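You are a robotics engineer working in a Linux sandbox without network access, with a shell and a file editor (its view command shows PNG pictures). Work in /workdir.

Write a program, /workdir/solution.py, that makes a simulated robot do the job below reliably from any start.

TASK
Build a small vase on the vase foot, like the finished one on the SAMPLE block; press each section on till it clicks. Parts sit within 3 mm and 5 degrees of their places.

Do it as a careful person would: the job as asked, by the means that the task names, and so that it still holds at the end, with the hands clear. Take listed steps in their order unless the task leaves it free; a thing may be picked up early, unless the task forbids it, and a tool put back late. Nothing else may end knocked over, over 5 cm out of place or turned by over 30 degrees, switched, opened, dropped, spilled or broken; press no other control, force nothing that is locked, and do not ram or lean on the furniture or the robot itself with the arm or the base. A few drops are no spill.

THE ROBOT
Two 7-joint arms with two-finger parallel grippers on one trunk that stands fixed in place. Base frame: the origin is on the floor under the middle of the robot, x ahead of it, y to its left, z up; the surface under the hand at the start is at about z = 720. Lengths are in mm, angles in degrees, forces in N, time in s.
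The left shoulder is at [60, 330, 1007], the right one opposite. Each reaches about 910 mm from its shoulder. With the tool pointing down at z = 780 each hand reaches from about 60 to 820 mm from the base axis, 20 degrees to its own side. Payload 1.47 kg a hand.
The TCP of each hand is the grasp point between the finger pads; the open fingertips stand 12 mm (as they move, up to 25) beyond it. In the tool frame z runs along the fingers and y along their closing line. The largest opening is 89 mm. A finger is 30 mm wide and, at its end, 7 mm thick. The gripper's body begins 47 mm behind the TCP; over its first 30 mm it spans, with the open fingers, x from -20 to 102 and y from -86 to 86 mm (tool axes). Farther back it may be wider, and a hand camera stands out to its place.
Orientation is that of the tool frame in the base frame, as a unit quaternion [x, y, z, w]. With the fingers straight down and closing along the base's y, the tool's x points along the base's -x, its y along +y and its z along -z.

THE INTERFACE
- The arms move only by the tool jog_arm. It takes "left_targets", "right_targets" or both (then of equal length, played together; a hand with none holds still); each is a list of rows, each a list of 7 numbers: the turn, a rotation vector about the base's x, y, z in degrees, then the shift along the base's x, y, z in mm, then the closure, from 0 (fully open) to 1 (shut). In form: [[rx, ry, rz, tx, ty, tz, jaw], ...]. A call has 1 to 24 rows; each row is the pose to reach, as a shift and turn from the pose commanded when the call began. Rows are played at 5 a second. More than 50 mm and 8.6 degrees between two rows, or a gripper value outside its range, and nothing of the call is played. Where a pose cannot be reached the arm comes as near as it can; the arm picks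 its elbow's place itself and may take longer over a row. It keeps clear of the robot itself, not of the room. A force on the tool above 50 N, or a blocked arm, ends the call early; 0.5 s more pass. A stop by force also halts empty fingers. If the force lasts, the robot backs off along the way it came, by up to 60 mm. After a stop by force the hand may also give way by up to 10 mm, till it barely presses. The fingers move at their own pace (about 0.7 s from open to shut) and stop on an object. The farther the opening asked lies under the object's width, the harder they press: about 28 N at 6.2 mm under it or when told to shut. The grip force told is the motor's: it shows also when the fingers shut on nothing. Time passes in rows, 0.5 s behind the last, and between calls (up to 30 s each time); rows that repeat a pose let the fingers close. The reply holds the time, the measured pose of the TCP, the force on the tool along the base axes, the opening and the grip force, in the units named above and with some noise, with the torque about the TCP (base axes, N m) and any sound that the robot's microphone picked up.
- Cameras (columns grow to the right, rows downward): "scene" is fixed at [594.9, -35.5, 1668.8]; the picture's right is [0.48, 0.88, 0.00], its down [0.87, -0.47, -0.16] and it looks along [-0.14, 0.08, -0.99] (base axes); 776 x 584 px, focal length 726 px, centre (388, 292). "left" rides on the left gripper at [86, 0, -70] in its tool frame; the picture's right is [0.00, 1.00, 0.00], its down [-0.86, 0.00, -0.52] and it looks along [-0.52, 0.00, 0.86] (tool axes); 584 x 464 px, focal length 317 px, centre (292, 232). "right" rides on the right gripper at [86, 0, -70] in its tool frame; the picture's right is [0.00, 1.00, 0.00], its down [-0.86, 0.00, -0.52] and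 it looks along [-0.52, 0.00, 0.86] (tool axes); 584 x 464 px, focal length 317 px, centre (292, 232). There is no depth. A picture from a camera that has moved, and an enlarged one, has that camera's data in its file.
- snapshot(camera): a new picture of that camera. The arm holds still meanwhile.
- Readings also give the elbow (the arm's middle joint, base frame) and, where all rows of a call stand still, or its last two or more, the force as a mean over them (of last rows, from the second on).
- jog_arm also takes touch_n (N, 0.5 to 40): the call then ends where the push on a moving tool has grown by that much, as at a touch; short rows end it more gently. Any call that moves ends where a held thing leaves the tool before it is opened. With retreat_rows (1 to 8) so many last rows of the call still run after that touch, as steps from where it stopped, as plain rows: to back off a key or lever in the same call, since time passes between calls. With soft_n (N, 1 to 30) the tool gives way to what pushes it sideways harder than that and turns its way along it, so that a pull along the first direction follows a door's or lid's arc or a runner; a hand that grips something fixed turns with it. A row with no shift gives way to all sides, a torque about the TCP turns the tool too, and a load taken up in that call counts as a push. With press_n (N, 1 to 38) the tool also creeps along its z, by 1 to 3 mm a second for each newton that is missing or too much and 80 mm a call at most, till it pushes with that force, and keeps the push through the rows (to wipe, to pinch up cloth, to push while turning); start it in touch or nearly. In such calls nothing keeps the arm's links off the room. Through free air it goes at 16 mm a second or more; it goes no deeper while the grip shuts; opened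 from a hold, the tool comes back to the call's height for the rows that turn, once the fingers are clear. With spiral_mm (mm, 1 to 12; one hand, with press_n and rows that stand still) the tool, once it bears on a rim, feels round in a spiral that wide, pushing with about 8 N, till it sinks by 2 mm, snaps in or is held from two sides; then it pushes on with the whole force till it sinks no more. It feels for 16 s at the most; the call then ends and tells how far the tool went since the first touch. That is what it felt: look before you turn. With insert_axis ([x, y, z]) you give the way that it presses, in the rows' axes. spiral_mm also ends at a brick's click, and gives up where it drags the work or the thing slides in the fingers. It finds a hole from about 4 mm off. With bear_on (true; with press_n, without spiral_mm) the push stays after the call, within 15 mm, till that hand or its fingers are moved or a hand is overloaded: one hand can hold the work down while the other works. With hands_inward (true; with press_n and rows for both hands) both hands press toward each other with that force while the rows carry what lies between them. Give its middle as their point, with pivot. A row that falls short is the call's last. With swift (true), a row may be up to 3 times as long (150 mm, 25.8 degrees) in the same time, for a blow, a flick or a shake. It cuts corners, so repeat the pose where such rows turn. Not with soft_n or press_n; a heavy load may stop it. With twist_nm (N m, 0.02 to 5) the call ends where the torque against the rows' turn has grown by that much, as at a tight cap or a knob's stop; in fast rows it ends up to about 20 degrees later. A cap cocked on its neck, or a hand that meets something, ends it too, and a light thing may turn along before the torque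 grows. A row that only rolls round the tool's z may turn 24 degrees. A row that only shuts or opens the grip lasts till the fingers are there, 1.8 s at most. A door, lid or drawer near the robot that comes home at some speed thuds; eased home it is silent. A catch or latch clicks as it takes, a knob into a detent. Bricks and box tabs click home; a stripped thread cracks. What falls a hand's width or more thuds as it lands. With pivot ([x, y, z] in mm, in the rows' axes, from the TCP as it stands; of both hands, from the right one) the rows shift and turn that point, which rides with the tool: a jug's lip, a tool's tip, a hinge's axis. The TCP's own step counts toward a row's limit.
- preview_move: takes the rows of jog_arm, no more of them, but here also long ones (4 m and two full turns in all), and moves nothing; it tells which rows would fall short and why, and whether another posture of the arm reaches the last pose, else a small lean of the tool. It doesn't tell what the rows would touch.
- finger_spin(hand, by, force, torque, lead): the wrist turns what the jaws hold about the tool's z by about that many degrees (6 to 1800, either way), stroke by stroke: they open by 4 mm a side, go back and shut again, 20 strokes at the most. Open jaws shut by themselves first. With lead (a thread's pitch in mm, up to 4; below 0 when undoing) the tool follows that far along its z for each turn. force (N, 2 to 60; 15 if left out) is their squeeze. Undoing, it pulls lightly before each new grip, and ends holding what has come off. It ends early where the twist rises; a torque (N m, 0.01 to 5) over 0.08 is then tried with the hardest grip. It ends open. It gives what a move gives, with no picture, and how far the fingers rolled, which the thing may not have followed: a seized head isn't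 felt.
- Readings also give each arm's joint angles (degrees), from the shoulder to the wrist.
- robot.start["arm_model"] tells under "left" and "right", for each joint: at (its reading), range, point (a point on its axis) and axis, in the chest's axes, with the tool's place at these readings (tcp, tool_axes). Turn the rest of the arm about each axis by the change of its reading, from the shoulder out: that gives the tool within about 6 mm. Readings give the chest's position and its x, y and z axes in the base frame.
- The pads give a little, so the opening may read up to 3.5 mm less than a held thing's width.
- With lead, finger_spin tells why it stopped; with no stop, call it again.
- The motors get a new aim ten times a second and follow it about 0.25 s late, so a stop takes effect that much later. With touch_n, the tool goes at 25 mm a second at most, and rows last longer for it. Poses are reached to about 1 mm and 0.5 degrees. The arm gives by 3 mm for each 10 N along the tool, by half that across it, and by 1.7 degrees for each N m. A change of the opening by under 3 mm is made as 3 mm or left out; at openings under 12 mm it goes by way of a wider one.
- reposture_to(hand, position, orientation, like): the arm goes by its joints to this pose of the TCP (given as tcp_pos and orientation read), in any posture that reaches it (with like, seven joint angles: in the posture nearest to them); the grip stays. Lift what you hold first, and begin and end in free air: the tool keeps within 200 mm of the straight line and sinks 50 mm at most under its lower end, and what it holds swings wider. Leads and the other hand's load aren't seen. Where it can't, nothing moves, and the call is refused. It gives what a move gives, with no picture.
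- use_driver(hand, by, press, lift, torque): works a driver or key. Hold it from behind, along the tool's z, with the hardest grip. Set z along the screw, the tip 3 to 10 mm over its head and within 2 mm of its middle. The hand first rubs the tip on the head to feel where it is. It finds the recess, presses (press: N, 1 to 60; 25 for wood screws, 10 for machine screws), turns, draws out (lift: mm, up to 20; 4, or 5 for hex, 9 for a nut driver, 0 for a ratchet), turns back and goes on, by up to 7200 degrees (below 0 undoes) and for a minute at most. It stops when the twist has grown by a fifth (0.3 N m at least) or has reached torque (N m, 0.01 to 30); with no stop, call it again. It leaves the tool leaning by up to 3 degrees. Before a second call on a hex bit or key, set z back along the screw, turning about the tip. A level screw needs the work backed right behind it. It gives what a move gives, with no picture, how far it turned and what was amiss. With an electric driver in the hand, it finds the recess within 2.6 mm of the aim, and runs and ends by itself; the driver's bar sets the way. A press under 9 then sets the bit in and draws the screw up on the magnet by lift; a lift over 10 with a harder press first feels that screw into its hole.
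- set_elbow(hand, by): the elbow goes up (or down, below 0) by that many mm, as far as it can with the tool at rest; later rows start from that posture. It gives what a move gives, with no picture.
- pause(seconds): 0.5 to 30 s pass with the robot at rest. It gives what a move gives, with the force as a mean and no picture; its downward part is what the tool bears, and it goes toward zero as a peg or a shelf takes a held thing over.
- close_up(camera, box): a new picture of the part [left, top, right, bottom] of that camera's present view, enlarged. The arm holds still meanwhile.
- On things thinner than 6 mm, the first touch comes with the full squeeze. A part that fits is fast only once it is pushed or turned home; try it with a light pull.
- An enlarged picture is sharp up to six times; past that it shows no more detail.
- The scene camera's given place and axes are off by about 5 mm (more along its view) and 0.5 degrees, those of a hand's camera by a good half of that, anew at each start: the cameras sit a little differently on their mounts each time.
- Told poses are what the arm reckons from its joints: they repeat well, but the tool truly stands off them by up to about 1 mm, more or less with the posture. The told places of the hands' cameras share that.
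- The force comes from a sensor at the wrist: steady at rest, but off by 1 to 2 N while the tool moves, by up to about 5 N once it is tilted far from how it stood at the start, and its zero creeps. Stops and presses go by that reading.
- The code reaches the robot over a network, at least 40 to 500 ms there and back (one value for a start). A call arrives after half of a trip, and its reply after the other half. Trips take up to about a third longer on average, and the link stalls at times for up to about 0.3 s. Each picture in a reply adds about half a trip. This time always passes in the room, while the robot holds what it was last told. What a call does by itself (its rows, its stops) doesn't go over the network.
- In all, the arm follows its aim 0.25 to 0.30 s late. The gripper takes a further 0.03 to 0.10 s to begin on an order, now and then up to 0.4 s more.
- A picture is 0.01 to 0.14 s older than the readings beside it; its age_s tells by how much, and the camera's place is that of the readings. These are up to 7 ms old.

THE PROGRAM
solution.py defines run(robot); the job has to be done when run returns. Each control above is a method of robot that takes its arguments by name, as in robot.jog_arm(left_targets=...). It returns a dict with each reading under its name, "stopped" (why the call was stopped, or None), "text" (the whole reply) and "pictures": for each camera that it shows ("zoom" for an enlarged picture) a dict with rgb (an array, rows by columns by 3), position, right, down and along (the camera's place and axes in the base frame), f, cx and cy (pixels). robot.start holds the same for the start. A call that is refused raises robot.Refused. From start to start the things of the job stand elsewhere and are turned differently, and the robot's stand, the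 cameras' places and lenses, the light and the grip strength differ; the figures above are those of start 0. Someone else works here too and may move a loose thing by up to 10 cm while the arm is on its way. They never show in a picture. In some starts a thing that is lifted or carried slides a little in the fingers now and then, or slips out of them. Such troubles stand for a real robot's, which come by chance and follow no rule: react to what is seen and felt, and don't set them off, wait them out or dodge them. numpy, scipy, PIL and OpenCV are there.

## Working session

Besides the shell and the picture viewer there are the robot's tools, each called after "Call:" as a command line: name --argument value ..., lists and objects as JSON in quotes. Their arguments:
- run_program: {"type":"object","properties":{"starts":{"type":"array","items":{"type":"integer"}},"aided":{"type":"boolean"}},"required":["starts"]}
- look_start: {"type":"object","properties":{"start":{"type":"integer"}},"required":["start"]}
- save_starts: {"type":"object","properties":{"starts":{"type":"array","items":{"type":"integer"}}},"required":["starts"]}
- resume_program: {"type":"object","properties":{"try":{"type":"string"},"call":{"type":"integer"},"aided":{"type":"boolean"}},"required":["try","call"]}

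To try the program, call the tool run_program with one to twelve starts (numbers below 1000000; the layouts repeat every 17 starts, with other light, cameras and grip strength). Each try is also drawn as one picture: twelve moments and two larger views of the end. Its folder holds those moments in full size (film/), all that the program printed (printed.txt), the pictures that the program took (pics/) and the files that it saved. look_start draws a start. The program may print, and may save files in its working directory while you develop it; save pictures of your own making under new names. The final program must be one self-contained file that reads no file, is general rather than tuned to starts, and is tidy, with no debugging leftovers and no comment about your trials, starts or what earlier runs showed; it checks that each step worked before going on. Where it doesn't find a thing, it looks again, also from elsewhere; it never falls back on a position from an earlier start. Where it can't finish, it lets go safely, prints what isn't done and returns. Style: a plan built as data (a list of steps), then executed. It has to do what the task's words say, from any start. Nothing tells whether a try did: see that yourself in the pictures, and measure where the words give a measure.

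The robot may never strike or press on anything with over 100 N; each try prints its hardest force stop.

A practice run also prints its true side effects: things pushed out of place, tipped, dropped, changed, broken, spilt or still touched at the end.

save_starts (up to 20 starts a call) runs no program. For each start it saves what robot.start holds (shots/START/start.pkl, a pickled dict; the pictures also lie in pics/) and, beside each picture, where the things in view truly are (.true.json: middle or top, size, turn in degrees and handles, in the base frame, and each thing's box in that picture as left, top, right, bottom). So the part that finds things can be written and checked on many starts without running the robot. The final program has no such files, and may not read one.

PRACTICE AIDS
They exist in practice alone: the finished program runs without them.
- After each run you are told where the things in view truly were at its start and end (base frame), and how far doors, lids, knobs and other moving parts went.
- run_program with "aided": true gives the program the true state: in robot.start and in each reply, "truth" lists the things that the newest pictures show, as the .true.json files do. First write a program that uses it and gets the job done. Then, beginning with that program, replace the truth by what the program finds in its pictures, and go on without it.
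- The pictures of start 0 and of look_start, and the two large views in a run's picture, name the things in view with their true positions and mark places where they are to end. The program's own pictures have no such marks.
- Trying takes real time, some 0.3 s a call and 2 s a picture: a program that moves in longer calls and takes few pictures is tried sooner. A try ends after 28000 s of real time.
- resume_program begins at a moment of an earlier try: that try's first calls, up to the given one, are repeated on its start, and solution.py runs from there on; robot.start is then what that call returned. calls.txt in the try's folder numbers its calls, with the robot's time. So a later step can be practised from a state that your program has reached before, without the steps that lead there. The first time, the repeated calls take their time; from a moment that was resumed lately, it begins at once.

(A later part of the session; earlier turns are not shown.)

View /workdir/m156.jpg

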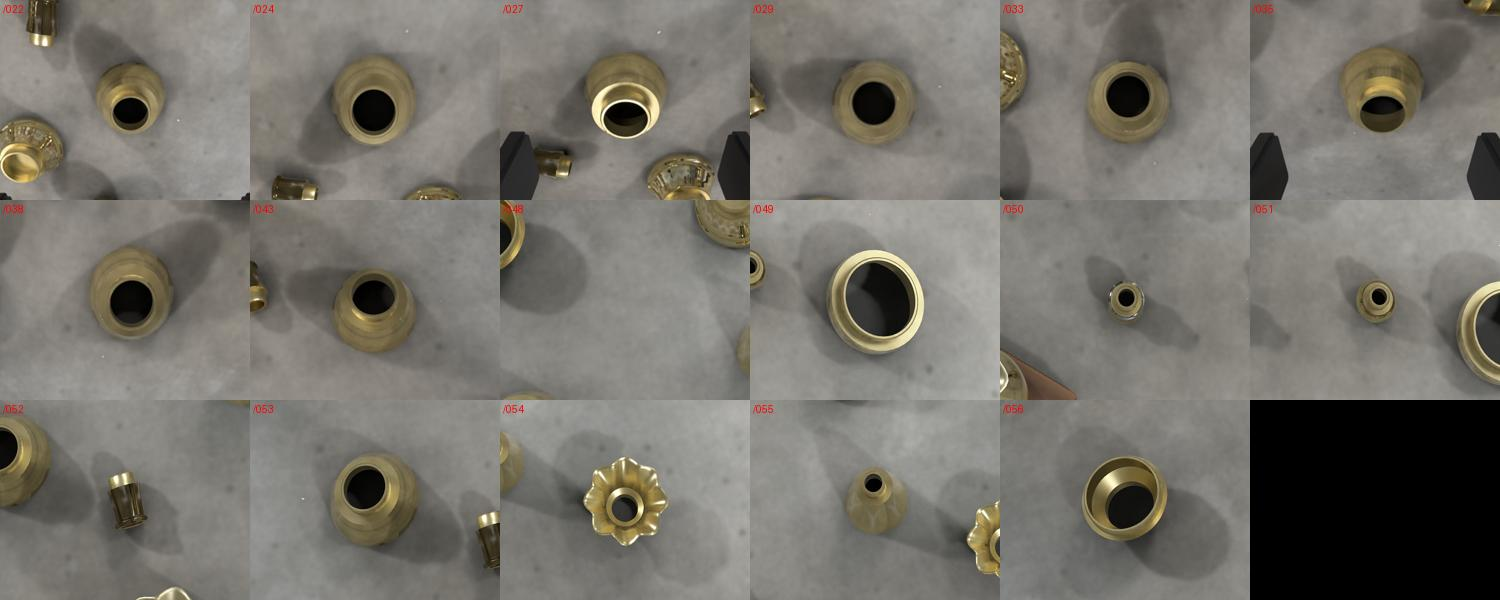

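Call:
run_program --starts '[157,158,159,160,161,162,163,164,165,166,167,168]'

```text
start 157: the program ran to its end; ended at 628 s after 369 calls; force stops 1, the hardest at 50 N; side effects: none; picture: runs/043_start157/film.png
truly, at the start (base frame, mm): vase foot middle [757.0, -33.0, 737.0], turned 9.0 degrees; lower belly cup middle [492.0, -58.0, 736.0], turned -94.0 degrees; belly ring middle [678.0, 86.0, 736.0], turned -113.0 degrees; shoulder ring middle [482.0, -200.0, 736.0], turned 47.0 degrees; neck cone middle [561.0, 9.0, 740.0], turned 38.0 degrees; neck collar middle [467.0, -333.0, 733.0], turned -33.0 degrees; neck bead middle [638.0, -74.0, 733.0], turned -166.0 degrees; throat tube middle [542.0, -144.0, 730.0], turned 96.0 degrees; fluted mouth middle [586.0, -193.0, 734.0], turned -58.0 degrees; small sample vase middle [714.0, -191.0, 857.0], turned -135.0 degrees; sample block middle [714.0, -191.0, 734.0], turned -135.0 degrees
truly, at the end (base frame, mm): vase foot middle [758.0, -33.0, 737.0], turned 7.0 degrees; lower belly cup middle [758.0, -33.0, 762.0], turned -29.0 degrees; belly ring middle [758.0, -33.0, 785.0], turned -80.0 degrees; shoulder ring middle [758.0, -33.0, 809.0], turned -22.0 degrees; neck cone middle [758.0, -33.0, 837.0], turned 72.0 degrees; neck collar middle [758.0, -33.0, 863.0], turned 66.0 degrees; neck bead middle [758.0, -33.0, 880.0], turned -107.0 degrees; throat tube middle [758.0, -33.0, 901.0], turned 123.0 degrees; fluted mouth middle [758.0, -33.0, 922.0], turned 8.0 degrees
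put on the belly ring: the belly ring is not where it seemed to be
The vase is built; every section clicked.

start 158: the program ran to its end; ended at 727 s after 402 calls; force stops 0; side effects: none; picture: runs/043_start158/film.png
truly, at the start (base frame, mm): vase foot middle [524.0, -66.0, 737.0], turned -9.0 degrees; lower belly cup middle [429.0, -19.0, 736.0], turned 154.0 degrees; belly ring middle [591.0, 114.0, 736.0], turned -34.0 degrees; shoulder ring middle [452.0, -182.0, 736.0], turned 52.0 degrees; neck cone middle [716.0, 323.0, 740.0], turned 52.0 degrees; neck collar middle [598.0, 29.0, 733.0], turned 58.0 degrees; neck bead middle [484.0, 189.0, 733.0], turned -151.0 degrees; throat tube middle [404.0, -93.0, 730.0], turned -158.0 degrees; fluted mouth middle [501.0, 67.0, 734.0], turned 109.0 degrees; small sample vase middle [679.0, -14.0, 857.0], turned -135.0 degrees; hammer middle [658.0, -205.0, 736.0], turned -127.0 degrees
truly, at the end (base frame, mm): vase foot middle [525.0, -66.0, 737.0], turned -9.0 degrees; lower belly cup middle [525.0, -66.0, 762.0], turned 143.0 degrees; belly ring middle [525.0, -66.0, 785.0], turned -105.0 degrees; shoulder ring middle [525.0, -66.0, 809.0], turned 65.0 degrees; neck cone middle [525.0, -66.0, 837.0], turned 8.0 degrees; neck collar middle [525.0, -66.0, 863.0], turned 93.0 degrees; neck bead middle [525.0, -66.0, 880.0], turned -169.0 degrees; throat tube middle [525.0, -66.0, 901.0], turned -115.0 degrees; fluted mouth middle [525.0, -65.0, 922.0], turned 165.0 degrees
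put on the shoulder ring: the right hand stopped short: stopped in row 5 (right hand): the held thing left the tool; the commanded pose is now the measured one
put on the fluted mouth: the right hand stopped short: stopped in row 6 (right hand): the held thing left the tool; the commanded pose is now the measured one
The vase is built; every section clicked.

start 159: the program ran to its end; ended at 667 s after 382 calls; force stops 0; side effects: none; picture: runs/043_start159/film.png
truly, at the start (base frame, mm): vase foot middle [353.0, -83.0, 737.0], turned 153.0 degrees; lower belly cup middle [465.0, -168.0, 736.0], turned 175.0 degrees; belly ring middle [645.0, 16.0, 736.0], turned -139.0 degrees; shoulder ring middle [515.0, -247.0, 736.0], turned -31.0 degrees; neck cone middle [724.0, 96.0, 740.0], turned 9.0 degrees; neck collar middle [430.0, -279.0, 733.0], turned -180.0 degrees; neck bead middle [589.0, -146.0, 733.0], turned -64.0 degrees; throat tube middle [374.0, -207.0, 730.0], turned -157.0 degrees; fluted mouth middle [742.0, -39.0, 734.0], turned 73.0 degrees; small sample vase middle [679.0, -155.0, 857.0], turned -135.0 degrees; sample block middle [679.0, -155.0, 734.0], turned -135.0 degrees; hammer middle [658.0, -346.0, 736.0], turned -127.0 degrees
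truly, at the end (base frame, mm): vase foot middle [354.0, -84.0, 737.0], turned 153.0 degrees; lower belly cup middle [354.0, -84.0, 762.0], turned 171.0 degrees; belly ring middle [354.0, -84.0, 785.0], turned -165.0 degrees; shoulder ring middle [354.0, -84.0, 809.0], turned -3.0 degrees; neck cone middle [354.0, -84.0, 837.0], turned -27.0 degrees; neck collar middle [354.0, -84.0, 863.0], turned -176.0 degrees; neck bead middle [354.0, -84.0, 880.0], turned -62.0 degrees; throat tube middle [354.0, -84.0, 901.0], turned 36.0 degrees; fluted mouth middle [354.0, -84.0, 922.0], turned 75.0 degrees
The vase is built; every section clicked.

start 160: the program ran to its end; ended at 670 s after 379 calls; force stops 0; side effects: none; picture: runs/043_start160/film.png
truly, at the start (base frame, mm): vase foot middle [568.0, -88.0, 737.0], turned -39.0 degrees; lower belly cup middle [483.0, -32.0, 736.0], turned -119.0 degrees; belly ring middle [638.0, -16.0, 736.0], turned 128.0 degrees; shoulder ring middle [596.0, -209.0, 736.0], turned -46.0 degrees; neck cone middle [663.0, 112.0, 740.0], turned -8.0 degrees; neck collar middle [551.0, 77.0, 733.0], turned -117.0 degrees; neck bead middle [750.0, 92.0, 733.0], turned -29.0 degrees; throat tube middle [642.0, -105.0, 730.0], turned 131.0 degrees; fluted mouth middle [757.0, 258.0, 734.0], turned 177.0 degrees; small sample vase middle [785.0, -49.0, 857.0], turned -135.0 degrees; hammer middle [764.0, -240.0, 736.0], turned -127.0 degrees
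truly, at the end (base frame, mm): vase foot middle [570.0, -88.0, 737.0], turned -38.0 degrees; lower belly cup middle [571.0, -88.0, 761.0], turned -116.0 degrees; belly ring middle [571.0, -88.0, 785.0], turned 164.0 degrees; shoulder ring middle [571.0, -88.0, 809.0], turned -4.0 degrees; neck cone middle [571.0, -88.0, 837.0], turned -28.0 degrees; neck collar middle [571.0, -88.0, 862.0], turned -134.0 degrees; neck bead middle [571.0, -88.0, 880.0], turned -51.0 degrees; throat tube middle [571.0, -88.0, 900.0], turned 50.0 degrees; fluted mouth middle [571.0, -88.0, 922.0], turned 143.0 degrees
The vase is built; every section clicked.

start 161: the program ran to its end; ended at 618 s after 382 calls; force stops 0; side effects: none; picture: runs/043_start161/film.png
truly, at the start (base frame, mm): vase foot middle [550.0, 45.0, 737.0], turned -157.0 degrees; lower belly cup middle [396.0, -5.0, 736.0], turned 92.0 degrees; belly ring middle [642.0, 156.0, 736.0], turned -24.0 degrees; shoulder ring middle [393.0, -171.0, 736.0], turned 90.0 degrees; neck cone middle [469.0, 86.0, 740.0], turned -91.0 degrees; neck collar middle [550.0, -153.0, 733.0], turned -135.0 degrees; neck bead middle [589.0, -40.0, 733.0], turned -29.0 degrees; throat tube middle [411.0, -82.0, 730.0], turned 105.0 degrees; fluted mouth middle [521.0, 167.0, 734.0], turned -123.0 degrees; small sample vase middle [714.0, -49.0, 857.0], turned -135.0 degrees; sample block middle [714.0, -49.0, 734.0], turned -135.0 degrees; hammer middle [693.0, -240.0, 736.0], turned -127.0 degrees
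truly, at the end (base frame, mm): vase foot middle [551.0, 46.0, 737.0], turned -158.0 degrees; lower belly cup middle [551.0, 46.0, 762.0], turned 162.0 degrees; belly ring middle [551.0, 46.0, 785.0], turned -38.0 degrees; shoulder ring middle [551.0, 46.0, 809.0], turned 116.0 degrees; neck cone middle [551.0, 46.0, 837.0], turned 171.0 degrees; neck collar middle [551.0, 46.0, 863.0], turned -118.0 degrees; neck bead middle [551.0, 46.0, 880.0], turned 51.0 degrees; throat tube middle [551.0, 46.0, 901.0], turned -135.0 degrees; fluted mouth middle [551.0, 46.0, 922.0], turned -134.0 degrees
put on the lower belly cup: the left camera has too few views of the lower belly cup that agree
The vase is built; every section clicked.

start 162: the program ran to its end; ended at 622 s after 394 calls; force stops 0; side effects: none; picture: runs/043_start162/film.png
truly, at the start (base frame, mm): vase foot middle [560.0, -169.0, 737.0], turned 64.0 degrees; lower belly cup middle [635.0, -223.0, 736.0], turned -128.0 degrees; belly ring middle [667.0, 65.0, 736.0], turned 99.0 degrees; shoulder ring middle [433.0, -227.0, 736.0], turned -126.0 degrees; neck cone middle [811.0, 123.0, 740.0], turned -115.0 degrees; neck collar middle [562.0, -35.0, 733.0], turned -37.0 degrees; neck bead middle [716.0, -25.0, 733.0], turned -144.0 degrees; throat tube middle [719.0, -97.0, 730.0], turned -10.0 degrees; fluted mouth middle [765.0, 201.0, 734.0], turned 27.0 degrees; small sample vase middle [785.0, -120.0, 857.0], turned -135.0 degrees; hammer middle [764.0, -311.0, 736.0], turned -127.0 degrees
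truly, at the end (base frame, mm): vase foot middle [561.0, -169.0, 737.0], turned 64.0 degrees; lower belly cup middle [561.0, -169.0, 761.0], turned -118.0 degrees; belly ring middle [561.0, -169.0, 785.0], turned 24.0 degrees; shoulder ring middle [561.0, -169.0, 809.0], turned -122.0 degrees; neck cone middle [561.0, -169.0, 837.0], turned -174.0 degrees; neck collar middle [561.0, -169.0, 862.0], turned -51.0 degrees; neck bead middle [561.0, -169.0, 880.0], turned -137.0 degrees; throat tube middle [561.0, -169.0, 900.0], turned 112.0 degrees; fluted mouth middle [561.0, -169.0, 922.0], turned -7.0 degrees
The vase is built; every section clicked.

start 163: the program ran to its end; ended at 546 s after 337 calls; force stops 0; side effects: none; picture: runs/043_start163/film.png
truly, at the start (base frame, mm): vase foot middle [528.0, -54.0, 737.0], turned -5.0 degrees; lower belly cup middle [344.0, -84.0, 736.0], turned -12.0 degrees; belly ring middle [782.0, 123.0, 736.0], turned -133.0 degrees; shoulder ring middle [651.0, 13.0, 736.0], turned -109.0 degrees; neck cone middle [697.0, 157.0, 740.0], turned -43.0 degrees; neck collar middle [463.0, -240.0, 733.0], turned -81.0 degrees; neck bead middle [495.0, 35.0, 733.0], turned -89.0 degrees; throat tube middle [459.0, -106.0, 730.0], turned 91.0 degrees; fluted mouth middle [580.0, 163.0, 734.0], turned -9.0 degrees; small sample vase middle [714.0, -49.0, 857.0], turned -135.0 degrees; sample block middle [714.0, -49.0, 734.0], turned -135.0 degrees; hammer middle [693.0, -240.0, 736.0], turned -127.0 degrees
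truly, at the end (base frame, mm): vase foot middle [529.0, -55.0, 737.0], turned -4.0 degrees; lower belly cup middle [529.0, -55.0, 762.0], turned 6.0 degrees; belly ring middle [529.0, -55.0, 785.0], turned -111.0 degrees; shoulder ring middle [529.0, -55.0, 809.0], turned -59.0 degrees; neck cone middle [529.0, -55.0, 837.0], turned -68.0 degrees; neck collar middle [529.0, -55.0, 863.0], turned -65.0 degrees; neck bead middle [529.0, -55.0, 880.0], turned 159.0 degrees; throat tube middle [529.0, -55.0, 901.0], turned -79.0 degrees; fluted mouth middle [529.0, -55.0, 922.0], turned -30.0 degrees
The vase is built; every section clicked.

start 164: the program ran to its end; ended at 718 s after 402 calls; force stops 0; side effects: none; picture: runs/043_start164/film.png
truly, at the start (base frame, mm): vase foot middle [463.0, -189.0, 737.0], turned -151.0 degrees; lower belly cup middle [407.0, -91.0, 736.0], turned -12.0 degrees; belly ring middle [634.0, -68.0, 736.0], turned 39.0 degrees; shoulder ring middle [599.0, -165.0, 736.0], turned -171.0 degrees; neck cone middle [712.0, 34.0, 740.0], turned -32.0 degrees; neck collar middle [487.0, -71.0, 733.0], turned -78.0 degrees; neck bead middle [527.0, -31.0, 733.0], turned 95.0 degrees; throat tube middle [503.0, -299.0, 730.0], turned -98.0 degrees; fluted mouth middle [630.0, 108.0, 734.0], turned 123.0 degrees; hammer middle [693.0, -311.0, 736.0], turned -127.0 degrees; small sample vase middle [714.0, -120.0, 857.0], turned -135.0 degrees; marker pen middle [792.0, -396.0, 729.0], turned -120.0 degrees; sample block middle [714.0, -120.0, 734.0], turned -135.0 degrees
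truly, at the end (base frame, mm): vase foot middle [464.0, -189.0, 737.0], turned -150.0 degrees; lower belly cup middle [464.0, -189.0, 762.0], turned -12.0 degrees; belly ring middle [464.0, -189.0, 785.0], turned 66.0 degrees; shoulder ring middle [464.0, -189.0, 809.0], turned 179.0 degrees; neck cone middle [464.0, -189.0, 837.0], turned -61.0 degrees; neck collar middle [464.0, -189.0, 863.0], turned -161.0 degrees; neck bead middle [464.0, -189.0, 880.0], turned 67.0 degrees; throat tube middle [464.0, -189.0, 901.0], turned 38.0 degrees; fluted mouth middle [464.0, -189.0, 922.0], turned 105.0 degrees
put on the neck bead: the neck bead is not where it seemed to be
The vase is built; every section clicked.

start 165: the program ran to its end; ended at 597 s after 358 calls; force stops 0; side effects: none; picture: runs/043_start165/film.png
truly, at the start (base frame, mm): vase foot middle [377.0, 345.0, 737.0], turned -4.0 degrees; lower belly cup middle [282.0, 124.0, 736.0], turned 158.0 degrees; belly ring middle [391.0, 449.0, 736.0], turned -22.0 degrees; shoulder ring middle [414.0, 134.0, 736.0], turned -160.0 degrees; neck cone middle [291.0, 345.0, 740.0], turned -26.0 degrees; neck collar middle [362.0, 220.0, 733.0], turned -48.0 degrees; neck bead middle [362.0, 599.0, 733.0], turned -8.0 degrees; throat tube middle [427.0, 238.0, 730.0], turned -82.0 degrees; fluted mouth middle [295.0, 465.0, 734.0], turned -21.0 degrees; hammer middle [660.0, 220.0, 736.0], turned -82.0 degrees; small sample vase middle [540.0, 370.0, 857.0], turned -90.0 degrees; sample block middle [540.0, 370.0, 734.0], turned -90.0 degrees; marker pen middle [790.0, 230.0, 729.0], turned -75.0 degrees
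truly, at the end (base frame, mm): vase foot middle [379.0, 345.0, 737.0], turned -4.0 degrees; lower belly cup middle [379.0, 345.0, 762.0], turned 132.0 degrees; belly ring middle [379.0, 345.0, 785.0], turned -40.0 degrees; shoulder ring middle [379.0, 345.0, 809.0], turned -129.0 degrees; neck cone middle [379.0, 345.0, 837.0], turned 47.0 degrees; neck collar middle [379.0, 345.0, 863.0], turned -104.0 degrees; neck bead middle [379.0, 345.0, 880.0], turned -46.0 degrees; throat tube middle [379.0, 345.0, 901.0], turned -70.0 degrees; fluted mouth middle [379.0, 345.0, 922.0], turned -48.0 degrees
put on the lower belly cup: the lower belly cup is not where it seemed to be
The vase is built; every section clicked.

start 166: the program ran to its end; ended at 562 s after 365 calls; force stops 0; side effects: none; picture: runs/043_start166/film.png
truly, at the start (base frame, mm): vase foot middle [591.0, -148.0, 737.0], turned 120.0 degrees; lower belly cup middle [511.0, -209.0, 736.0], turned -37.0 degrees; belly ring middle [722.0, 108.0, 736.0], turned -9.0 degrees; shoulder ring middle [327.0, -197.0, 736.0], turned -108.0 degrees; neck cone middle [520.0, 61.0, 740.0], turned 169.0 degrees; neck collar middle [452.0, -12.0, 733.0], turned 2.0 degrees; neck bead middle [523.0, -60.0, 733.0], turned -55.0 degrees; throat tube middle [411.0, -91.0, 730.0], turned 134.0 degrees; fluted mouth middle [596.0, 159.0, 734.0], turned -151.0 degrees; hammer middle [658.0, -276.0, 736.0], turned -127.0 degrees; small sample vase middle [679.0, -85.0, 857.0], turned -135.0 degrees; marker pen middle [757.0, -360.0, 729.0], turned -120.0 degrees; sample block middle [679.0, -85.0, 734.0], turned -135.0 degrees; ring punch middle [901.0, -179.0, 790.0], turned -135.0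 degrees
truly, at the end (base frame, mm): vase foot middle [593.0, -148.0, 737.0], turned 121.0 degrees; lower belly cup middle [593.0, -148.0, 761.0], turned -61.0 degrees; belly ring middle [593.0, -148.0, 785.0], turned -16.0 degrees; shoulder ring middle [593.0, -148.0, 809.0], turned -12.0 degrees; neck cone middle [593.0, -148.0, 837.0], turned 118.0 degrees; neck collar middle [593.0, -148.0, 862.0], turned -51.0 degrees; neck bead middle [593.0, -148.0, 880.0], turned -127.0 degrees; throat tube middle [593.0, -148.0, 900.0], turned -146.0 degrees; fluted mouth middle [593.0, -148.0, 922.0], turned -116.0 degrees
put on the fluted mouth: the fluted mouth is not where it seemed to be
The vase is built; every section clicked.

start 167: the program ran to its end; ended at 590 s after 336 calls; force stops 0; side effects: none; picture: runs/043_start167/film.png
truly, at the start (base frame, mm): vase foot middle [608.0, 76.0, 737.0], turned 40.0 degrees; lower belly cup middle [483.0, 63.0, 736.0], turned -162.0 degrees; belly ring middle [736.0, 88.0, 736.0], turned -179.0 degrees; shoulder ring middle [550.0, -80.0, 736.0], turned 127.0 degrees; neck cone middle [563.0, 16.0, 740.0], turned 50.0 degrees; neck collar middle [420.0, -33.0, 733.0], turned 114.0 degrees; neck bead middle [617.0, 246.0, 733.0], turned 82.0 degrees; throat tube middle [414.0, -156.0, 730.0], turned -148.0 degrees; fluted mouth middle [671.0, 173.0, 734.0], turned 82.0 degrees; small sample vase middle [714.0, -49.0, 857.0], turned -135.0 degrees
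truly, at the end (base frame, mm): vase foot middle [608.0, 76.0, 737.0], turned 38.0 degrees; lower belly cup middle [608.0, 76.0, 762.0], turned -160.0 degrees; belly ring middle [608.0, 76.0, 785.0], turned 142.0 degrees; shoulder ring middle [608.0, 76.0, 809.0], turned 140.0 degrees; neck cone middle [608.0, 76.0, 837.0], turned 146.0 degrees; neck collar middle [608.0, 76.0, 863.0], turned 136.0 degrees; neck bead middle [608.0, 76.0, 880.0], turned 65.0 degrees; throat tube middle [608.0, 76.0, 901.0], turned -130.0 degrees; fluted mouth middle [608.0, 76.0, 922.0], turned 56.0 degrees
The vase is built; every section clicked.

start 168: the program ran to its end; ended at 632 s after 387 calls; force stops 0; side effects: none; picture: runs/043_start168/film.png
truly, at the start (base frame, mm): vase foot middle [585.0, -122.0, 737.0], turned -72.0 degrees; lower belly cup middle [384.0, -123.0, 736.0], turned 110.0 degrees; belly ring middle [820.0, 42.0, 736.0], turned -89.0 degrees; shoulder ring middle [544.0, -275.0, 736.0], turned -20.0 degrees; neck cone middle [650.0, 18.0, 740.0], turned -127.0 degrees; neck collar middle [481.0, -154.0, 733.0], turned -139.0 degrees; neck bead middle [687.0, 167.0, 733.0], turned -72.0 degrees; throat tube middle [564.0, -45.0, 730.0], turned 94.0 degrees; fluted mouth middle [540.0, 58.0, 734.0], turned -54.0 degrees; small sample vase middle [750.0, -85.0, 857.0], turned -135.0 degrees; hammer middle [728.0, -276.0, 736.0], turned -127.0 degrees
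truly, at the end (base frame, mm): vase foot middle [586.0, -121.0, 737.0], turned -71.0 degrees; lower belly cup middle [586.0, -121.0, 762.0], turned 158.0 degrees; belly ring middle [586.0, -121.0, 785.0], turned -136.0 degrees; shoulder ring middle [586.0, -121.0, 809.0], turned -4.0 degrees; neck cone middle [586.0, -121.0, 837.0], turned -136.0 degrees; neck collar middle [586.0, -121.0, 863.0], turned -145.0 degrees; neck bead middle [586.0, -121.0, 880.0], turned -68.0 degrees; throat tube middle [586.0, -121.0, 901.0], turned -8.0 degrees; fluted mouth middle [586.0, -121.0, 922.0], turned -26.0 degrees
The vase is built; every section clicked.
```

```bash
cd /workdir && cmp solution.py v/final_c.py && sed -n 1,300p solution.py
```

```text
"""Builds the small brass vase on its foot, section by section.

Lengths are in mm, angles in degrees, forces in N.  A hand pose is the array
(x, y, z, yaw, tilt): the camera side of the hand faces the azimuth `yaw`, the
fingers lean that way by `tilt`, and their closing line stays level.
"""
from contextlib import suppress
from copy import copy
from dataclasses import dataclass, field
from functools import cache, cached_property

import cv2
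import numpy as np
from scipy import ndimage
from scipy.optimize import least_squares
from scipy.sparse import csr_matrix
from scipy.sparse.csgraph import dijkstra
from scipy.spatial import ConvexHull
from scipy.spatial.transform import Rotation

TABLE_Z = 720.0
UP = np.array([0.0, 0.0, 1.0])


class Trouble(Exception):
    """A step did not work out; the message says what was seen or felt."""


class OutOfReach(Trouble):
    """A hand could not get to a pose, though it met nothing."""


def unit(v):
    return v / np.maximum(np.linalg.norm(v, axis=-1, keepdims=True), 1e-9)


def wrap(angle):
    return (angle + 180.0) % 360.0 - 180.0


def heading(yaw):
    """Level unit vector(s) at an azimuth."""
    a = np.radians(yaw)
    return np.stack([np.cos(a), np.sin(a), np.zeros_like(a)], -1)


def azimuth(v):
    return np.degrees(np.arctan2(v[..., 1], v[..., 0]))


def angle_between(a, b):
    return np.degrees(np.arccos(np.clip(np.sum(a * b, -1), -1.0, 1.0)))


def apart(one, other):
    """The level distance between two points."""
    return np.linalg.norm(one[..., :2] - other[..., :2], axis=-1)


def disc(radius):
    return cv2.getStructuringElement(cv2.MORPH_ELLIPSE, (2 * round(radius) + 1,) * 2)


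def frame_about(axis):
    """A right-handed frame with that axis as its third column."""
    first = unit(np.cross(axis, UP if abs(axis[2]) < 0.9 else [0.0, 1.0, 0.0]))
    return np.stack([first, np.cross(axis, first), axis], 1)


# ---------------------------------------------------------------------------
# The parts, as solids of revolution
# ---------------------------------------------------------------------------

SPIGOT_LENGTH, JOINT_GAP, SNAP_TRAVEL = 8.0, 0.15, 1.4
FLUTED, TRIM, SMOOTH, FAINT, PLAIN, SHARP = -1.0, -0.5, 0.0, 0.4, 1.0, 2.0


class Shape:
    """A turned part.

    `outer` runs up its outside and `inner` down its inside, as rows of (radius, height, look), where
    the look tells how clearly that circle shows in a picture.  A part does not rest on its trim.
    """

    def __init__(self, name, outer, inner):
        self.name = name
        rows = np.array([*outer, *inner], float)
        self.outline, self.looks = rows[:, :2], rows[:, 2]
        self.outer = self.outline[:len(outer)]
        self.outer_rows, self.inner_rows = rows[:len(outer)], rows[len(outer):]
        self.radius, self.height = self.outer.max(0)
        self.seat, self.spigot = self.height - SPIGOT_LENGTH, self.outer[-2, 0]
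        sides = np.roll(self.outline, -1, 0) - self.outline
        self.normals = unit(np.stack([sides[:, 1], -sides[:, 0]], 1))
        solid = np.zeros((int(self.height * 10) + 21, int(self.radius * 10) + 21), np.uint8)
        corners = np.round(self.outline * 10 + [0, 10]).astype(np.int32)
        solid = cv2.erode(cv2.fillPoly(solid, [corners], 1), np.ones((5, 5), np.uint8))
        rows, columns = np.nonzero(solid)
        self.weight_height = np.average(rows / 10 - 1, weights=columns)
        self.solid = cv2.polylines(solid, [corners[self.looks == FLUTED]], False, 1, 16).astype(bool)

    @cached_property
    def bearing_outline(self):
        """The section through what it can rest on, as rows of (across, along) from its centre of weight."""
        outside = self.outer[self.outer_rows[:, 2] != TRIM]
        return np.concatenate([outside, outside * [-1, 1]]) - [0.0, self.weight_height]

    @cached_property
    def rests(self):
        """The ways it can rest on a table, upright first: (elevation of its axis, height of its middle)."""
        hull = self.bearing_outline[ConvexHull(self.bearing_outline).vertices]
        middle, rests = (hull.min(0) + hull.max(0)) / 2, []
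        for low, high in zip(hull, np.roll(hull, -1, 0)):
            side = unit(high - low)
            normal = np.array([side[1], -side[0]])
            if normal[0] > -0.01 and low @ side < 0.5 and high @ side > -0.5:
                rests.append((np.degrees(np.arcsin(-normal[1])), (low - middle) @ normal))
        return sorted(rests, reverse=True)

    def poise(self, elevation):
        """How high its centre of weight stands when it touches the table with its axis at that elevation."""
        return (self.bearing_outline @ -heading(elevation)[:2]).max()

    def settles_to(self, elevation):
        """The rest into which it tips from that elevation."""
        way = np.sign(self.poise(elevation - 1) - self.poise(elevation + 1))
        return min(self.rests, key=lambda rest: abs(rest[0] - elevation) + 360 * ((rest[0] - elevation) * way < -1))

    def hides(self, points, eye):
        """Which points the part hides from the eye; all are in the part's frame."""
        toward, extent = unit(eye - points), np.hypot(self.radius, self.height / 2)
        first = np.maximum(np.sum((UP * self.height / 2 - points) * toward, 1, keepdims=True) - extent, 0.6)
        steps = np.linspace(0, 2 * extent, min(int(3 * extent), 200), dtype=np.float32)[:, None]
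        rays = (points + toward * first)[:, None].astype(np.float32) + toward[:, None].astype(np.float32) * steps
        rows = np.clip(rays[..., 2] * 10 + 10.5, 0, self.solid.shape[0] - 1).astype(int)
        columns = np.clip(np.hypot(rays[..., 0], rays[..., 1]) * 10 + 0.5, 0, self.solid.shape[1] - 1).astype(int)
        return self.solid[rows, columns].any(1)

    def edges(self, eye, spacing):
        """The creases and contours seen from the eye, in the part's frame: (points, tangents, weights)."""
        reach, bearing = np.hypot(eye[0], eye[1]), np.arctan2(eye[1], eye[0])
        rows = []
        for k, (r, z) in enumerate(self.outline):
            if r > 0 and self.looks[k] != FLUTED:
                turn = np.linspace(0, 2 * np.pi, int(2 * np.pi * r / spacing) + 1)[:-1]
                below, above = (n[0] * (reach * np.cos(turn - bearing) - r) + n[1] * (eye[2] - z) > 0
                                for n in (self.normals[k - 1], self.normals[k]))
                contour = (below != above) & (k < len(self.outer))
                weight = np.maximum(self.looks[k] * (below | above), PLAIN * contour)
                rows.append(np.broadcast_arrays(turn, r, z, 0.0, 1.0, 0.0, weight))
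        for k, (low, high) in enumerate(zip(self.outer, self.outer[1:])):
            n = self.normals[k]
            excess = low[0] * n[0] - n[1] * (eye[2] - low[1])
            if abs(excess) < abs(n[0] * reach) and self.looks[k + 1] != FLUTED:
                count = max(round(np.linalg.norm(high - low) / spacing), 1)
                share = (np.arange(count) + 0.5) / count
                r, z = (low + (high - low) * share[:, None]).T
                for turn in bearing + np.arccos(excess / (n[0] * reach)) * np.array([-1, 1]):
                    rows.append(np.broadcast_arrays(turn, r, z, -n[1], 0.0, n[0], PLAIN))
        turn, r, z, outward, around, upward, weights = np.concatenate(rows, 1)
        c, s = np.cos(turn), np.sin(turn)
        points = np.stack([r * c, r * s, z], 1)
        tangents = np.stack([outward * c - around * s, outward * s + around * c, upward], 1)
        seen = weights > 0
        seen[seen] = ~self.hides(points[seen], eye)
        return points[seen], tangents[seen], weights[seen]


def section(name, body, spigot, inside):
    """A part whose body ends in a flat seat and a chamfered spigot of that radius."""
    seat = body[-1][1]
    top = seat + SPIGOT_LENGTH
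    return Shape(name, body + [(spigot, seat, FAINT), (spigot, top - 1.25, FAINT), (spigot - 0.8, top, PLAIN)],
                 [(inside[0][0], top, SHARP)] + inside)


FOOT = section("vase foot",
               [(28.4, 0, PLAIN), (28.8, 5.2, FAINT), (27.1, 7.1, FAINT), (24.3, 10.4, SMOOTH), (18.6, 25.8, PLAIN)],
               15.85, [(13.74, 24.2, FAINT), (0, 24.2, SMOOTH), (0, 0, SMOOTH)])
CUP = section("lower belly cup",
              [(18.55, 0, PLAIN), (18.9, 5.9, SMOOTH), (22.2, 11, SMOOTH), (27.75, 23.05, PLAIN)],
              25.0, [(22.95, 16.8, PLAIN), (16.1, 8.6, PLAIN), (16.1, 0, PLAIN)])
BELLY = section("belly ring",
                [(27.75, 0, PLAIN), (29.35, 8.3, SMOOTH), (29.4, 15.7, SMOOTH), (28.85, 23.7, PLAIN)],
                23.65, [(21.6, 14, SMOOTH), (25.35, 8.7, SMOOTH), (25.35, 0, PLAIN)])
SHOULDER = section("shoulder ring",
                   [(28.75, 0, PLAIN), (25.4, 10.4, SMOOTH), (20.55, 23.85, PLAIN)],
                   14.97, [(12.92, 22, PLAIN), (24.2, 8.7, FAINT), (24.2, 0, PLAIN)])
CONE = section("neck cone",
               [(20.5, 0, PLAIN), (15.5, 16, SMOOTH), (11.87, 32.6, PLAIN)],
               7.57, [(5.5, 18.5, SMOOTH), (15.3, 8.7, FAINT), (15.3, 0, PLAIN)])
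COLLAR = section("neck collar",
                 [(11.93, 0, PLAIN), (10.1, 13.2, SMOOTH), (11.5, 14.1, TRIM), (11.65, 15.9, TRIM),
                  (11.13, 16.8, TRIM), (9.83, 17.55, PLAIN)],
                 7.24, [(5.1, 11.3, SMOOTH), (7.85, 8.7, FAINT), (7.85, 0, PLAIN)])
BEAD = section("neck bead",
               [(9.75, 0, PLAIN), (10.3, 1.4, TRIM), (11.75, 4.7, TRIM), (12.6, 8.7, SMOOTH),
                (11.7, 13.7, SMOOTH), (10.3, 16.5, SMOOTH), (9.55, 17.75, PLAIN)],
               6.8, [(4.75, 12, SMOOTH), (7.55, 8.7, FAINT), (7.55, 0, PLAIN)])
THROAT = section("throat tube",
                 [(9.1, 0, PLAIN), (10.35, 1.1, TRIM), (10.6, 2.05, TRIM), (10.2, 2.7, TRIM),
                  (8.8, 3.4, FAINT), (9.27, 13, SMOOTH), (10.8, 22.65, PLAIN)],
                 8.15, [(6.25, 9.5, SMOOTH), (7.1, 8.7, SMOOTH), (7.1, 0, PLAIN)])
MOUTH = Shape("fluted mouth",
              [(10.76, 0, PLAIN), (12.25, 8, SMOOTH), (14.8, 16, SMOOTH), (19, 22, FLUTED), (25, 27, FLUTED)],
              [(19, 23, FLUTED), (14.2, 16.5, FLUTED), (11.86, 11.45, SHARP), (8.45, 8.8, SHARP), (8.7, 0, PLAIN)])
SECTIONS = [FOOT, CUP, BELLY, SHOULDER, CONE, COLLAR, BEAD, THROAT, MOUTH]
LEVELS = np.cumsum([0.0] + [shape.seat + JOINT_GAP for shape in SECTIONS[:-1]])


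@cache
def vase(count):
    """The shape of the first sections, pressed together."""
    top = count - 1
    outer = [SECTIONS[k].outer_rows[:None if k == top else -3] + [0, LEVELS[k], 0] for k in range(count)]
    inner = [SECTIONS[k].inner_rows[:-1 if k else None] * [1, 1, k == top] + [0, LEVELS[k], 0] for k in range(count)]
    return Shape("vase", np.concatenate(outer), np.concatenate(inner[::-1]))


@dataclass
class Part:
    """A shape somewhere: `base` is the middle of its underside and `axis` points to its top."""
    shape: Shape
    base: np.ndarray
    axis: np.ndarray = field(default_factory=UP.copy)

    @property
    def frame(self):
        return frame_about(self.axis)

    @property
    def middle(self):
        return self.at(self.shape.height / 2)

    @property
    def top(self):
        return self.at(self.shape.height)

    @property
    def lean(self):
        return float(angle_between(self.axis, UP))

    def at(self, height):
        return self.base + self.axis * height

    def moved(self, shift, turn=(0.0, 0.0, 0.0)):
        """The part shifted, and turned about its middle by a rotation vector."""
        axis = Rotation.from_rotvec(turn, degrees=True).apply(self.axis)
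        return Part(self.shape, self.middle + shift - axis * self.shape.height / 2, axis)

    def skin(self):
        """Points all over the outside."""
        r, z = self.shape.outer.T[..., None, None]
        return (self.base + (r * heading(np.arange(0.0, 360, 15)) + z * UP) @ self.frame.T).reshape(-1, 3)

    def seen_from(self, position, axes):
        """The part in the frame of a tool; `carried_to` is the way back."""
        return Part(self.shape, (self.base - position) @ axes, self.axis @ axes)

    def carried_to(self, position, axes):
        return Part(self.shape, position + axes @ self.base, axes @ self.axis)

    def column(self, margin=0.0, depth=np.inf):
        """The upright cylinder around it, down to that depth below its top: (x, y, radius, top)."""
        skin = self.skin()
        top = skin[:, 2].max()
        return np.array([*self.middle[:2], apart(skin[skin[:, 2] > top - depth], self.middle).max() + margin, top])

    def hides(self, points, eye):
        return self.shape.hides((points - self.base) @ self.frame, (eye - self.base) @ self.frame)


def head_of(part):
    """The uppermost section of a part, which may be a stack of them."""
    count = next((k for k in range(1, len(SECTIONS) + 1) if part.shape is vase(k)), 0)
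    return Part(SECTIONS[count - 1], part.at(LEVELS[count - 1]), part.axis) if count else part


def resting(shape, place, rest, direction=0.0):
    """A part on the table with its middle over `place` and, unless upright, its top toward that azimuth."""
    elevation, height = rest
    axis = heading(direction) * np.cos(np.radians(elevation)) + UP * np.sin(np.radians(elevation))
    return Part(shape, np.array([*place[:2], TABLE_Z + height]) - axis * shape.height / 2, axis)


def cocked(part, lean):
    """The ways in which an upright part can hang on the rim of its spigot, leaning by that much."""
    axes = heading(np.arange(0.0, 360, 15)) * np.sin(np.radians(lean)) + UP * np.cos(np.radians(lean))
    return [Part(part.shape, part.base + UP * 3, axis) for axis in axes]


def is_upright(part):
    return part.lean < 10


def is_resting(part):
    """Whether a part lies on the table as it does when left alone, and not on or against something."""
    return any(abs(90 - part.lean - elevation) < 6 and abs(part.middle[2] - TABLE_Z - height) < 2
               for elevation, height in part.shape.rests)
```

```bash
cd /workdir && grep -n -i -B4 -A4 'stop\|force' runs/043_start157/calls.txt | head -60; cat runs/043_start157/printed.txt; cat src/50_arm.py | grep -v '^\s*log('; cat dev/log.py
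```

```text
put on the belly ring: the belly ring is not where it seemed to be
The vase is built; every section clicked.
# ---------------------------------------------------------------------------
# One arm with its hand and camera
# ---------------------------------------------------------------------------

@dataclass
class Fingers:
    """The two fingers, as something that hides things from the hand's camera."""
    position: np.ndarray
    axes: np.ndarray
    opening: float

    def hides(self, points, eye):
        toward = unit(eye - points)
        first = np.maximum(np.sum((self.position - points) * toward, 1, keepdims=True) - 45, 0.5)
        rays = (points + toward * first)[:, None] + toward[:, None] * np.arange(110.0)[:, None]
        x, y, z = np.moveaxis((rays - self.position) @ self.axes, -1, 0)
        back, aside = finger_tip(self.opening) - z, np.abs(y) - self.opening / 2
        thickness = np.interp(back, [0, 33, 60], [8.5, 20, 56])
        return ((np.abs(x) < PAD_HALF_WIDTH + 1) & (back > -1) & (aside > -0.6) & (aside < thickness)).any(1)


class HandCamera(Camera):
    """A hand's camera; its place is reckoned from the hand's, with the error of its mount once that is measured."""

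    def __init__(self, arm):
        super().__init__(arm.robot, arm.side)
        self.arm = arm
        self.place = (np.array(self.lens["position"]) - arm.position) @ arm.axes
        self.axes = arm.axes.T @ camera_axes(self.lens)
        self.mount, self.calibrated = np.zeros(6), False

    def view_from(self, picture, position, axes, focus):
        view = View(picture, position + axes @ self.place, axes @ self.axes, focus).remounted(self.mount)
        view.screens.append(Fingers(position, axes, self.arm.opening))
        if self.arm.held:
            view.screens.append(self.arm.held.carried_to(position, axes))
        return view

    def view_of(self, picture, focus):
        return self.view_from(picture, self.arm.position, camera_axes(picture) @ self.axes.T, focus)

    def foreseen(self, focus):
        return self.view_from(self.lens, self.arm.position, self.arm.axes, focus)


class Arm:
    def __init__(self, robot, side):
        self.robot, self.side = robot, side
        self.reply = robot.start
        self.asked_opening = MAX_OPENING
        self.aim = self.position  # where the hand was told to be; the joints' steps scatter it about that
        self.yaw = 0.0
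        self.held = None          # the part between the fingers, in the tool frame
        self.grip_width = None    # the opening at which it was gripped
        self.taken_at = None      # the pose at which it left the table
        self.free_force = None    # the force read just before it touched the vase
        self.low = False          # whether the fingers may be down among things
        self.clicks = self.pops = 0    # joints heard to close and to spring open
        self.setbacks = 0         # how often it has run into trouble with the present section
        self.parked = False
        self.camera = HandCamera(self)

    def reading(self, name):
        return np.array(self.reply[f"{self.side}_{name}"], float)

    @property
    def position(self):
        return self.reading("tcp_pos")

    @property
    def axes(self):
        return Rotation.from_quat(self.reading("orientation")).as_matrix()

    @property
    def opening(self):
        return float(self.reading("gripper_width"))

    @property
    def force(self):
        return self.reading("wrist_force")

    @property
    def pose(self):
        axes = self.axes
        yaw = self.yaw + wrap(azimuth(axes[:, 1]) + 90 - self.yaw)
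        return np.array([*self.position, yaw, np.degrees(np.arctan2(axes[2, 0], -axes[2, 2]))])

    @property
    def load(self):
        """The held part, in the base frame."""
        return self.held.carried_to(self.position, self.axes)

    @property
    def spheres(self):
        """What must stay clear of things: the hand and what it holds."""
        return np.vstack([hand_spheres(self.opening), *([load_spheres(self.held)] if self.held else [])])

    @property
    def grips(self):
        """Whether the fingers still have what they took."""
        return bool(self.held) and abs(self.opening - self.grip_width) < 3

    def take(self, reply, aim):
        self.reply = reply
        miss = self.position - aim
        self.aim = aim + 0.35 * miss if np.linalg.norm(miss) < 1.5 and not reply["stopped"] else self.position
        self.yaw = self.pose[3]
        self.clicks += str(reply.get("heard")).count("snap")
        self.pops += str(reply.get("heard")).count("pop")

    def jog(self, rows, **options):
        """Plays rows of (turn, shift); tells whether they ran to their end."""
        jaw = float(np.clip(1 - self.asked_opening / MAX_OPENING, 0, 1))
        targets = [[*map(float, row), jaw] for row in rows]
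        self.parked = False
        self.take(self.robot.jog_arm(**{f"{self.side}_targets": targets}, **options), self.aim + targets[-1][3:6])
        return not self.reply["stopped"] and "out of reach" not in self.reply["text"]

    def move(self, waypoints, step=40.0, **options):
        """Goes through the waypoints in straight lines; tells whether it got there."""
        corners = [self.pose, *np.reshape(waypoints, (-1, 5))]
        poses = np.concatenate([between(a, b, step, 7.0) for a, b in zip(corners, corners[1:])] + [corners[-1][None]])
        for first in range(0, len(poses), 22):
            part = poses[first:first + 22]
            turns = Rotation.from_matrix(tool_axes(part) @ self.axes.T).as_rotvec(degrees=True)
            if not self.jog(np.hstack([turns, part[:, :3] - self.aim]), **options):
                return False
        return True

    def nudge(self, shift, step=20.0, **options):
        """Shifts the hand's aim without turning it, which also works while it bears on something."""
        count = int(np.clip(np.ceil(np.linalg.norm(shift) / step), 1, 22))
        return self.jog([[0, 0, 0, *(np.array(shift) * min(k / count, 1))] for k in range(1, count + 3)], **options)

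    def set_opening(self, opening):
        self.asked_opening = min(opening, MAX_OPENING)
        self.jog([[0] * 6] * 3)

    def reposture(self, pose):
        """Goes by the joints to a pose high above the table, elbow up and wrist unwound; tells whether it could."""
        outward = azimuth(pose[:3] - shoulder_of(self.side)) * -SIDES[self.side]
        for _ in range(3):
            with suppress(self.robot.Refused):
                reply = self.robot.reposture_to(
                    hand=self.side, position=pose[:3].tolist(), like=[float(outward), -20, 0, 118, 0, 85, 0],
                    orientation=Rotation.from_matrix(tool_axes(pose)).as_quat().tolist())
                self.yaw, self.parked = pose[3], False
                self.take(reply, pose[:3])
                return True
        return False

    def raise_elbow(self):
        """Swings the elbow back up, where the routes take it to be, if it has strayed from there."""
        planned = posture(self.side, self.pose[None])[1][0, -1]
        if np.linalg.norm(planned - self.reading("elbow")) > 90:
            self.take(self.robot.set_elbow(hand=self.side, by=100), self.aim)



# ---- development only ----
import pickle as _pk
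from PIL import Image as _Im
np.set_printoptions(precision=2, suppress=True, linewidth=170)
_F = open('log.txt', 'w'); _print = print
def print(*a, file=None, **k):
    _print(*a, file=_F, flush=True)
    if file is None and not str(a[0]).startswith('    !!'): _print(*a)
_n = [0]; _R = [None]; _T = {}; _time = [0]
def _overlay(view, part, size=464):
    im = view.rgb.astype(np.uint8).copy()
    uv = view.project(view.edges_of(part, 1.0)[0])
    for u in uv: cv2.circle(im, tuple(int(x) for x in np.round(u * 16)), 14, (255, 0, 0), -1, cv2.LINE_AA, 4)
    return im
def log(*a, view=None, part=None, truth=None, trouble=None):
    if trouble is not None:
        if isinstance(trouble, Trouble): return
        if 'FLOOR' in str(trouble): raise trouble
        import traceback; a = (*a, traceback.format_exc())
    a = [round(float(x), 2) if isinstance(x, (float, np.floating)) else x for x in a]
    if view is not None:
        _n[0] += 1; _Im.fromarray(_overlay(view, part)).save(f'fit{_n[0]:03d}.jpg', quality=88); a.append(f'#{_n[0]}')
        if a[0] == 'load':
            v = copy(view); v.fields = {}; v.rgb = view.rgb.astype(np.uint8)
            _pk.dump(dict(rgb=v.rgb, f=v.f, centre=v.centre, eye=v.eye, axes=v.axes, fingers=vars(v.screens[0]), name=part.shape.name, base=part.base, axis=part.axis, truth=_T.get(part.shape.name)), open(f'load{_n[0]:03d}.pkl', 'wb'))
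    if truth and truth in _T: a += ['TRUE', _T[truth]['centre'], _T[truth]['tilt']]
    print(f'[{_time[0]:.0f}s c{_R[0].n}]', *[str(x).replace('array', '').replace('np.float64', '') for x in a], flush=True, file=_F)
class _Spy:
    def __init__(s, r): s.r = r; s.n = 0; s.start = r.start; s.Refused = r.Refused
    def __getattr__(s, k):
        f = getattr(s.r, k)
        def g(**kw):
            s.n += 1; rep = f(**kw); _time[0] = rep.get('time_s', _time[0])
            for t in rep.get('truth') or []: _T[t['name']] = t
            if rep.get('heard') or (rep.get('stopped') and 'as much as was asked' not in rep['stopped']): print(f'    !! c{s.n}', k, rep.get('heard'), rep.get('stopped'))
            if k == 'jog_arm' and 'out of reach' in rep['text']: print(f'    !! c{s.n} OOR', rep['text'][rep['text'].find('out of reach') - 80:][:260].replace('\n', ' '), rep['left_tcp_pos'], rep['left_joint angles'], rep['right_tcp_pos'], rep['right_joint angles'])
            return rep
        return g
_run = run
def run(robot):
    _R[0] = r = _Spy(robot)
    _run(r)
```

View /workdir/runs/043_start157/film.png

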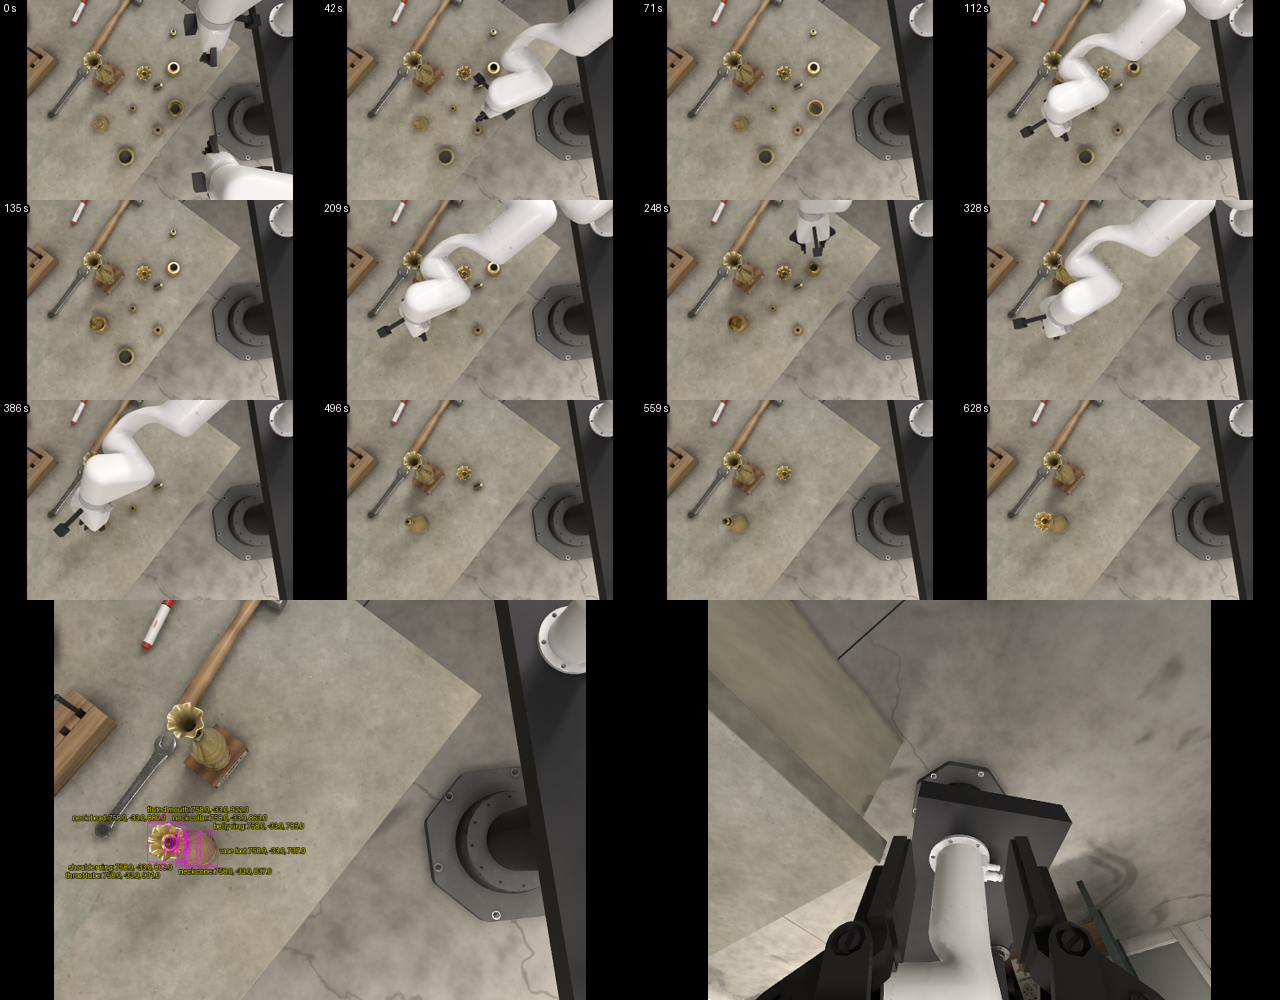

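```bash
cd /workdir && sh dev/mk.sh && grep -n 'log(' src/70_skills.py | grep -i 'press' 
```

```text
2219 solution.py
450:            log("  press", arm.position - start, push, arm.reply.get("heard"), arm.opening)
```

Call:
run_program --starts '[157]'

```text
start 157: the program ran to its end; ended at 644 s after 373 calls; force stops 0; side effects: none; picture: runs/044_start157/film.png
truly, at the start (base frame, mm): vase foot middle [757.0, -33.0, 737.0], turned 9.0 degrees; lower belly cup middle [492.0, -58.0, 736.0], turned -94.0 degrees; belly ring middle [678.0, 86.0, 736.0], turned -113.0 degrees; shoulder ring middle [482.0, -200.0, 736.0], turned 47.0 degrees; neck cone middle [561.0, 9.0, 740.0], turned 38.0 degrees; neck collar middle [467.0, -333.0, 733.0], turned -33.0 degrees; neck bead middle [638.0, -74.0, 733.0], turned -166.0 degrees; throat tube middle [542.0, -144.0, 730.0], turned 96.0 degrees; fluted mouth middle [586.0, -193.0, 734.0], turned -58.0 degrees; small sample vase middle [714.0, -191.0, 857.0], turned -135.0 degrees; sample block middle [714.0, -191.0, 734.0], turned -135.0 degrees
truly, at the end (base frame, mm): vase foot middle [759.0, -32.0, 737.0], turned 10.0 degrees; lower belly cup middle [759.0, -32.0, 762.0], turned -27.0 degrees; belly ring middle [759.0, -32.0, 785.0], turned -123.0 degrees; shoulder ring middle [759.0, -32.0, 809.0], turned 127.0 degrees; neck cone middle [759.0, -32.0, 837.0], turned 102.0 degrees; neck collar middle [759.0, -32.0, 863.0], turned 31.0 degrees; neck bead middle [759.0, -32.0, 880.0], turned -107.0 degrees; throat tube middle [759.0, -32.0, 901.0], turned 123.0 degrees; fluted mouth middle [759.0, -32.0, 922.0], turned 10.0 degrees
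put on the shoulder ring: the right hand stopped short: stopped in row 5 (right hand): the held thing left the tool; the commanded pose is now the measured one
The vase is built; every section clicked.
```

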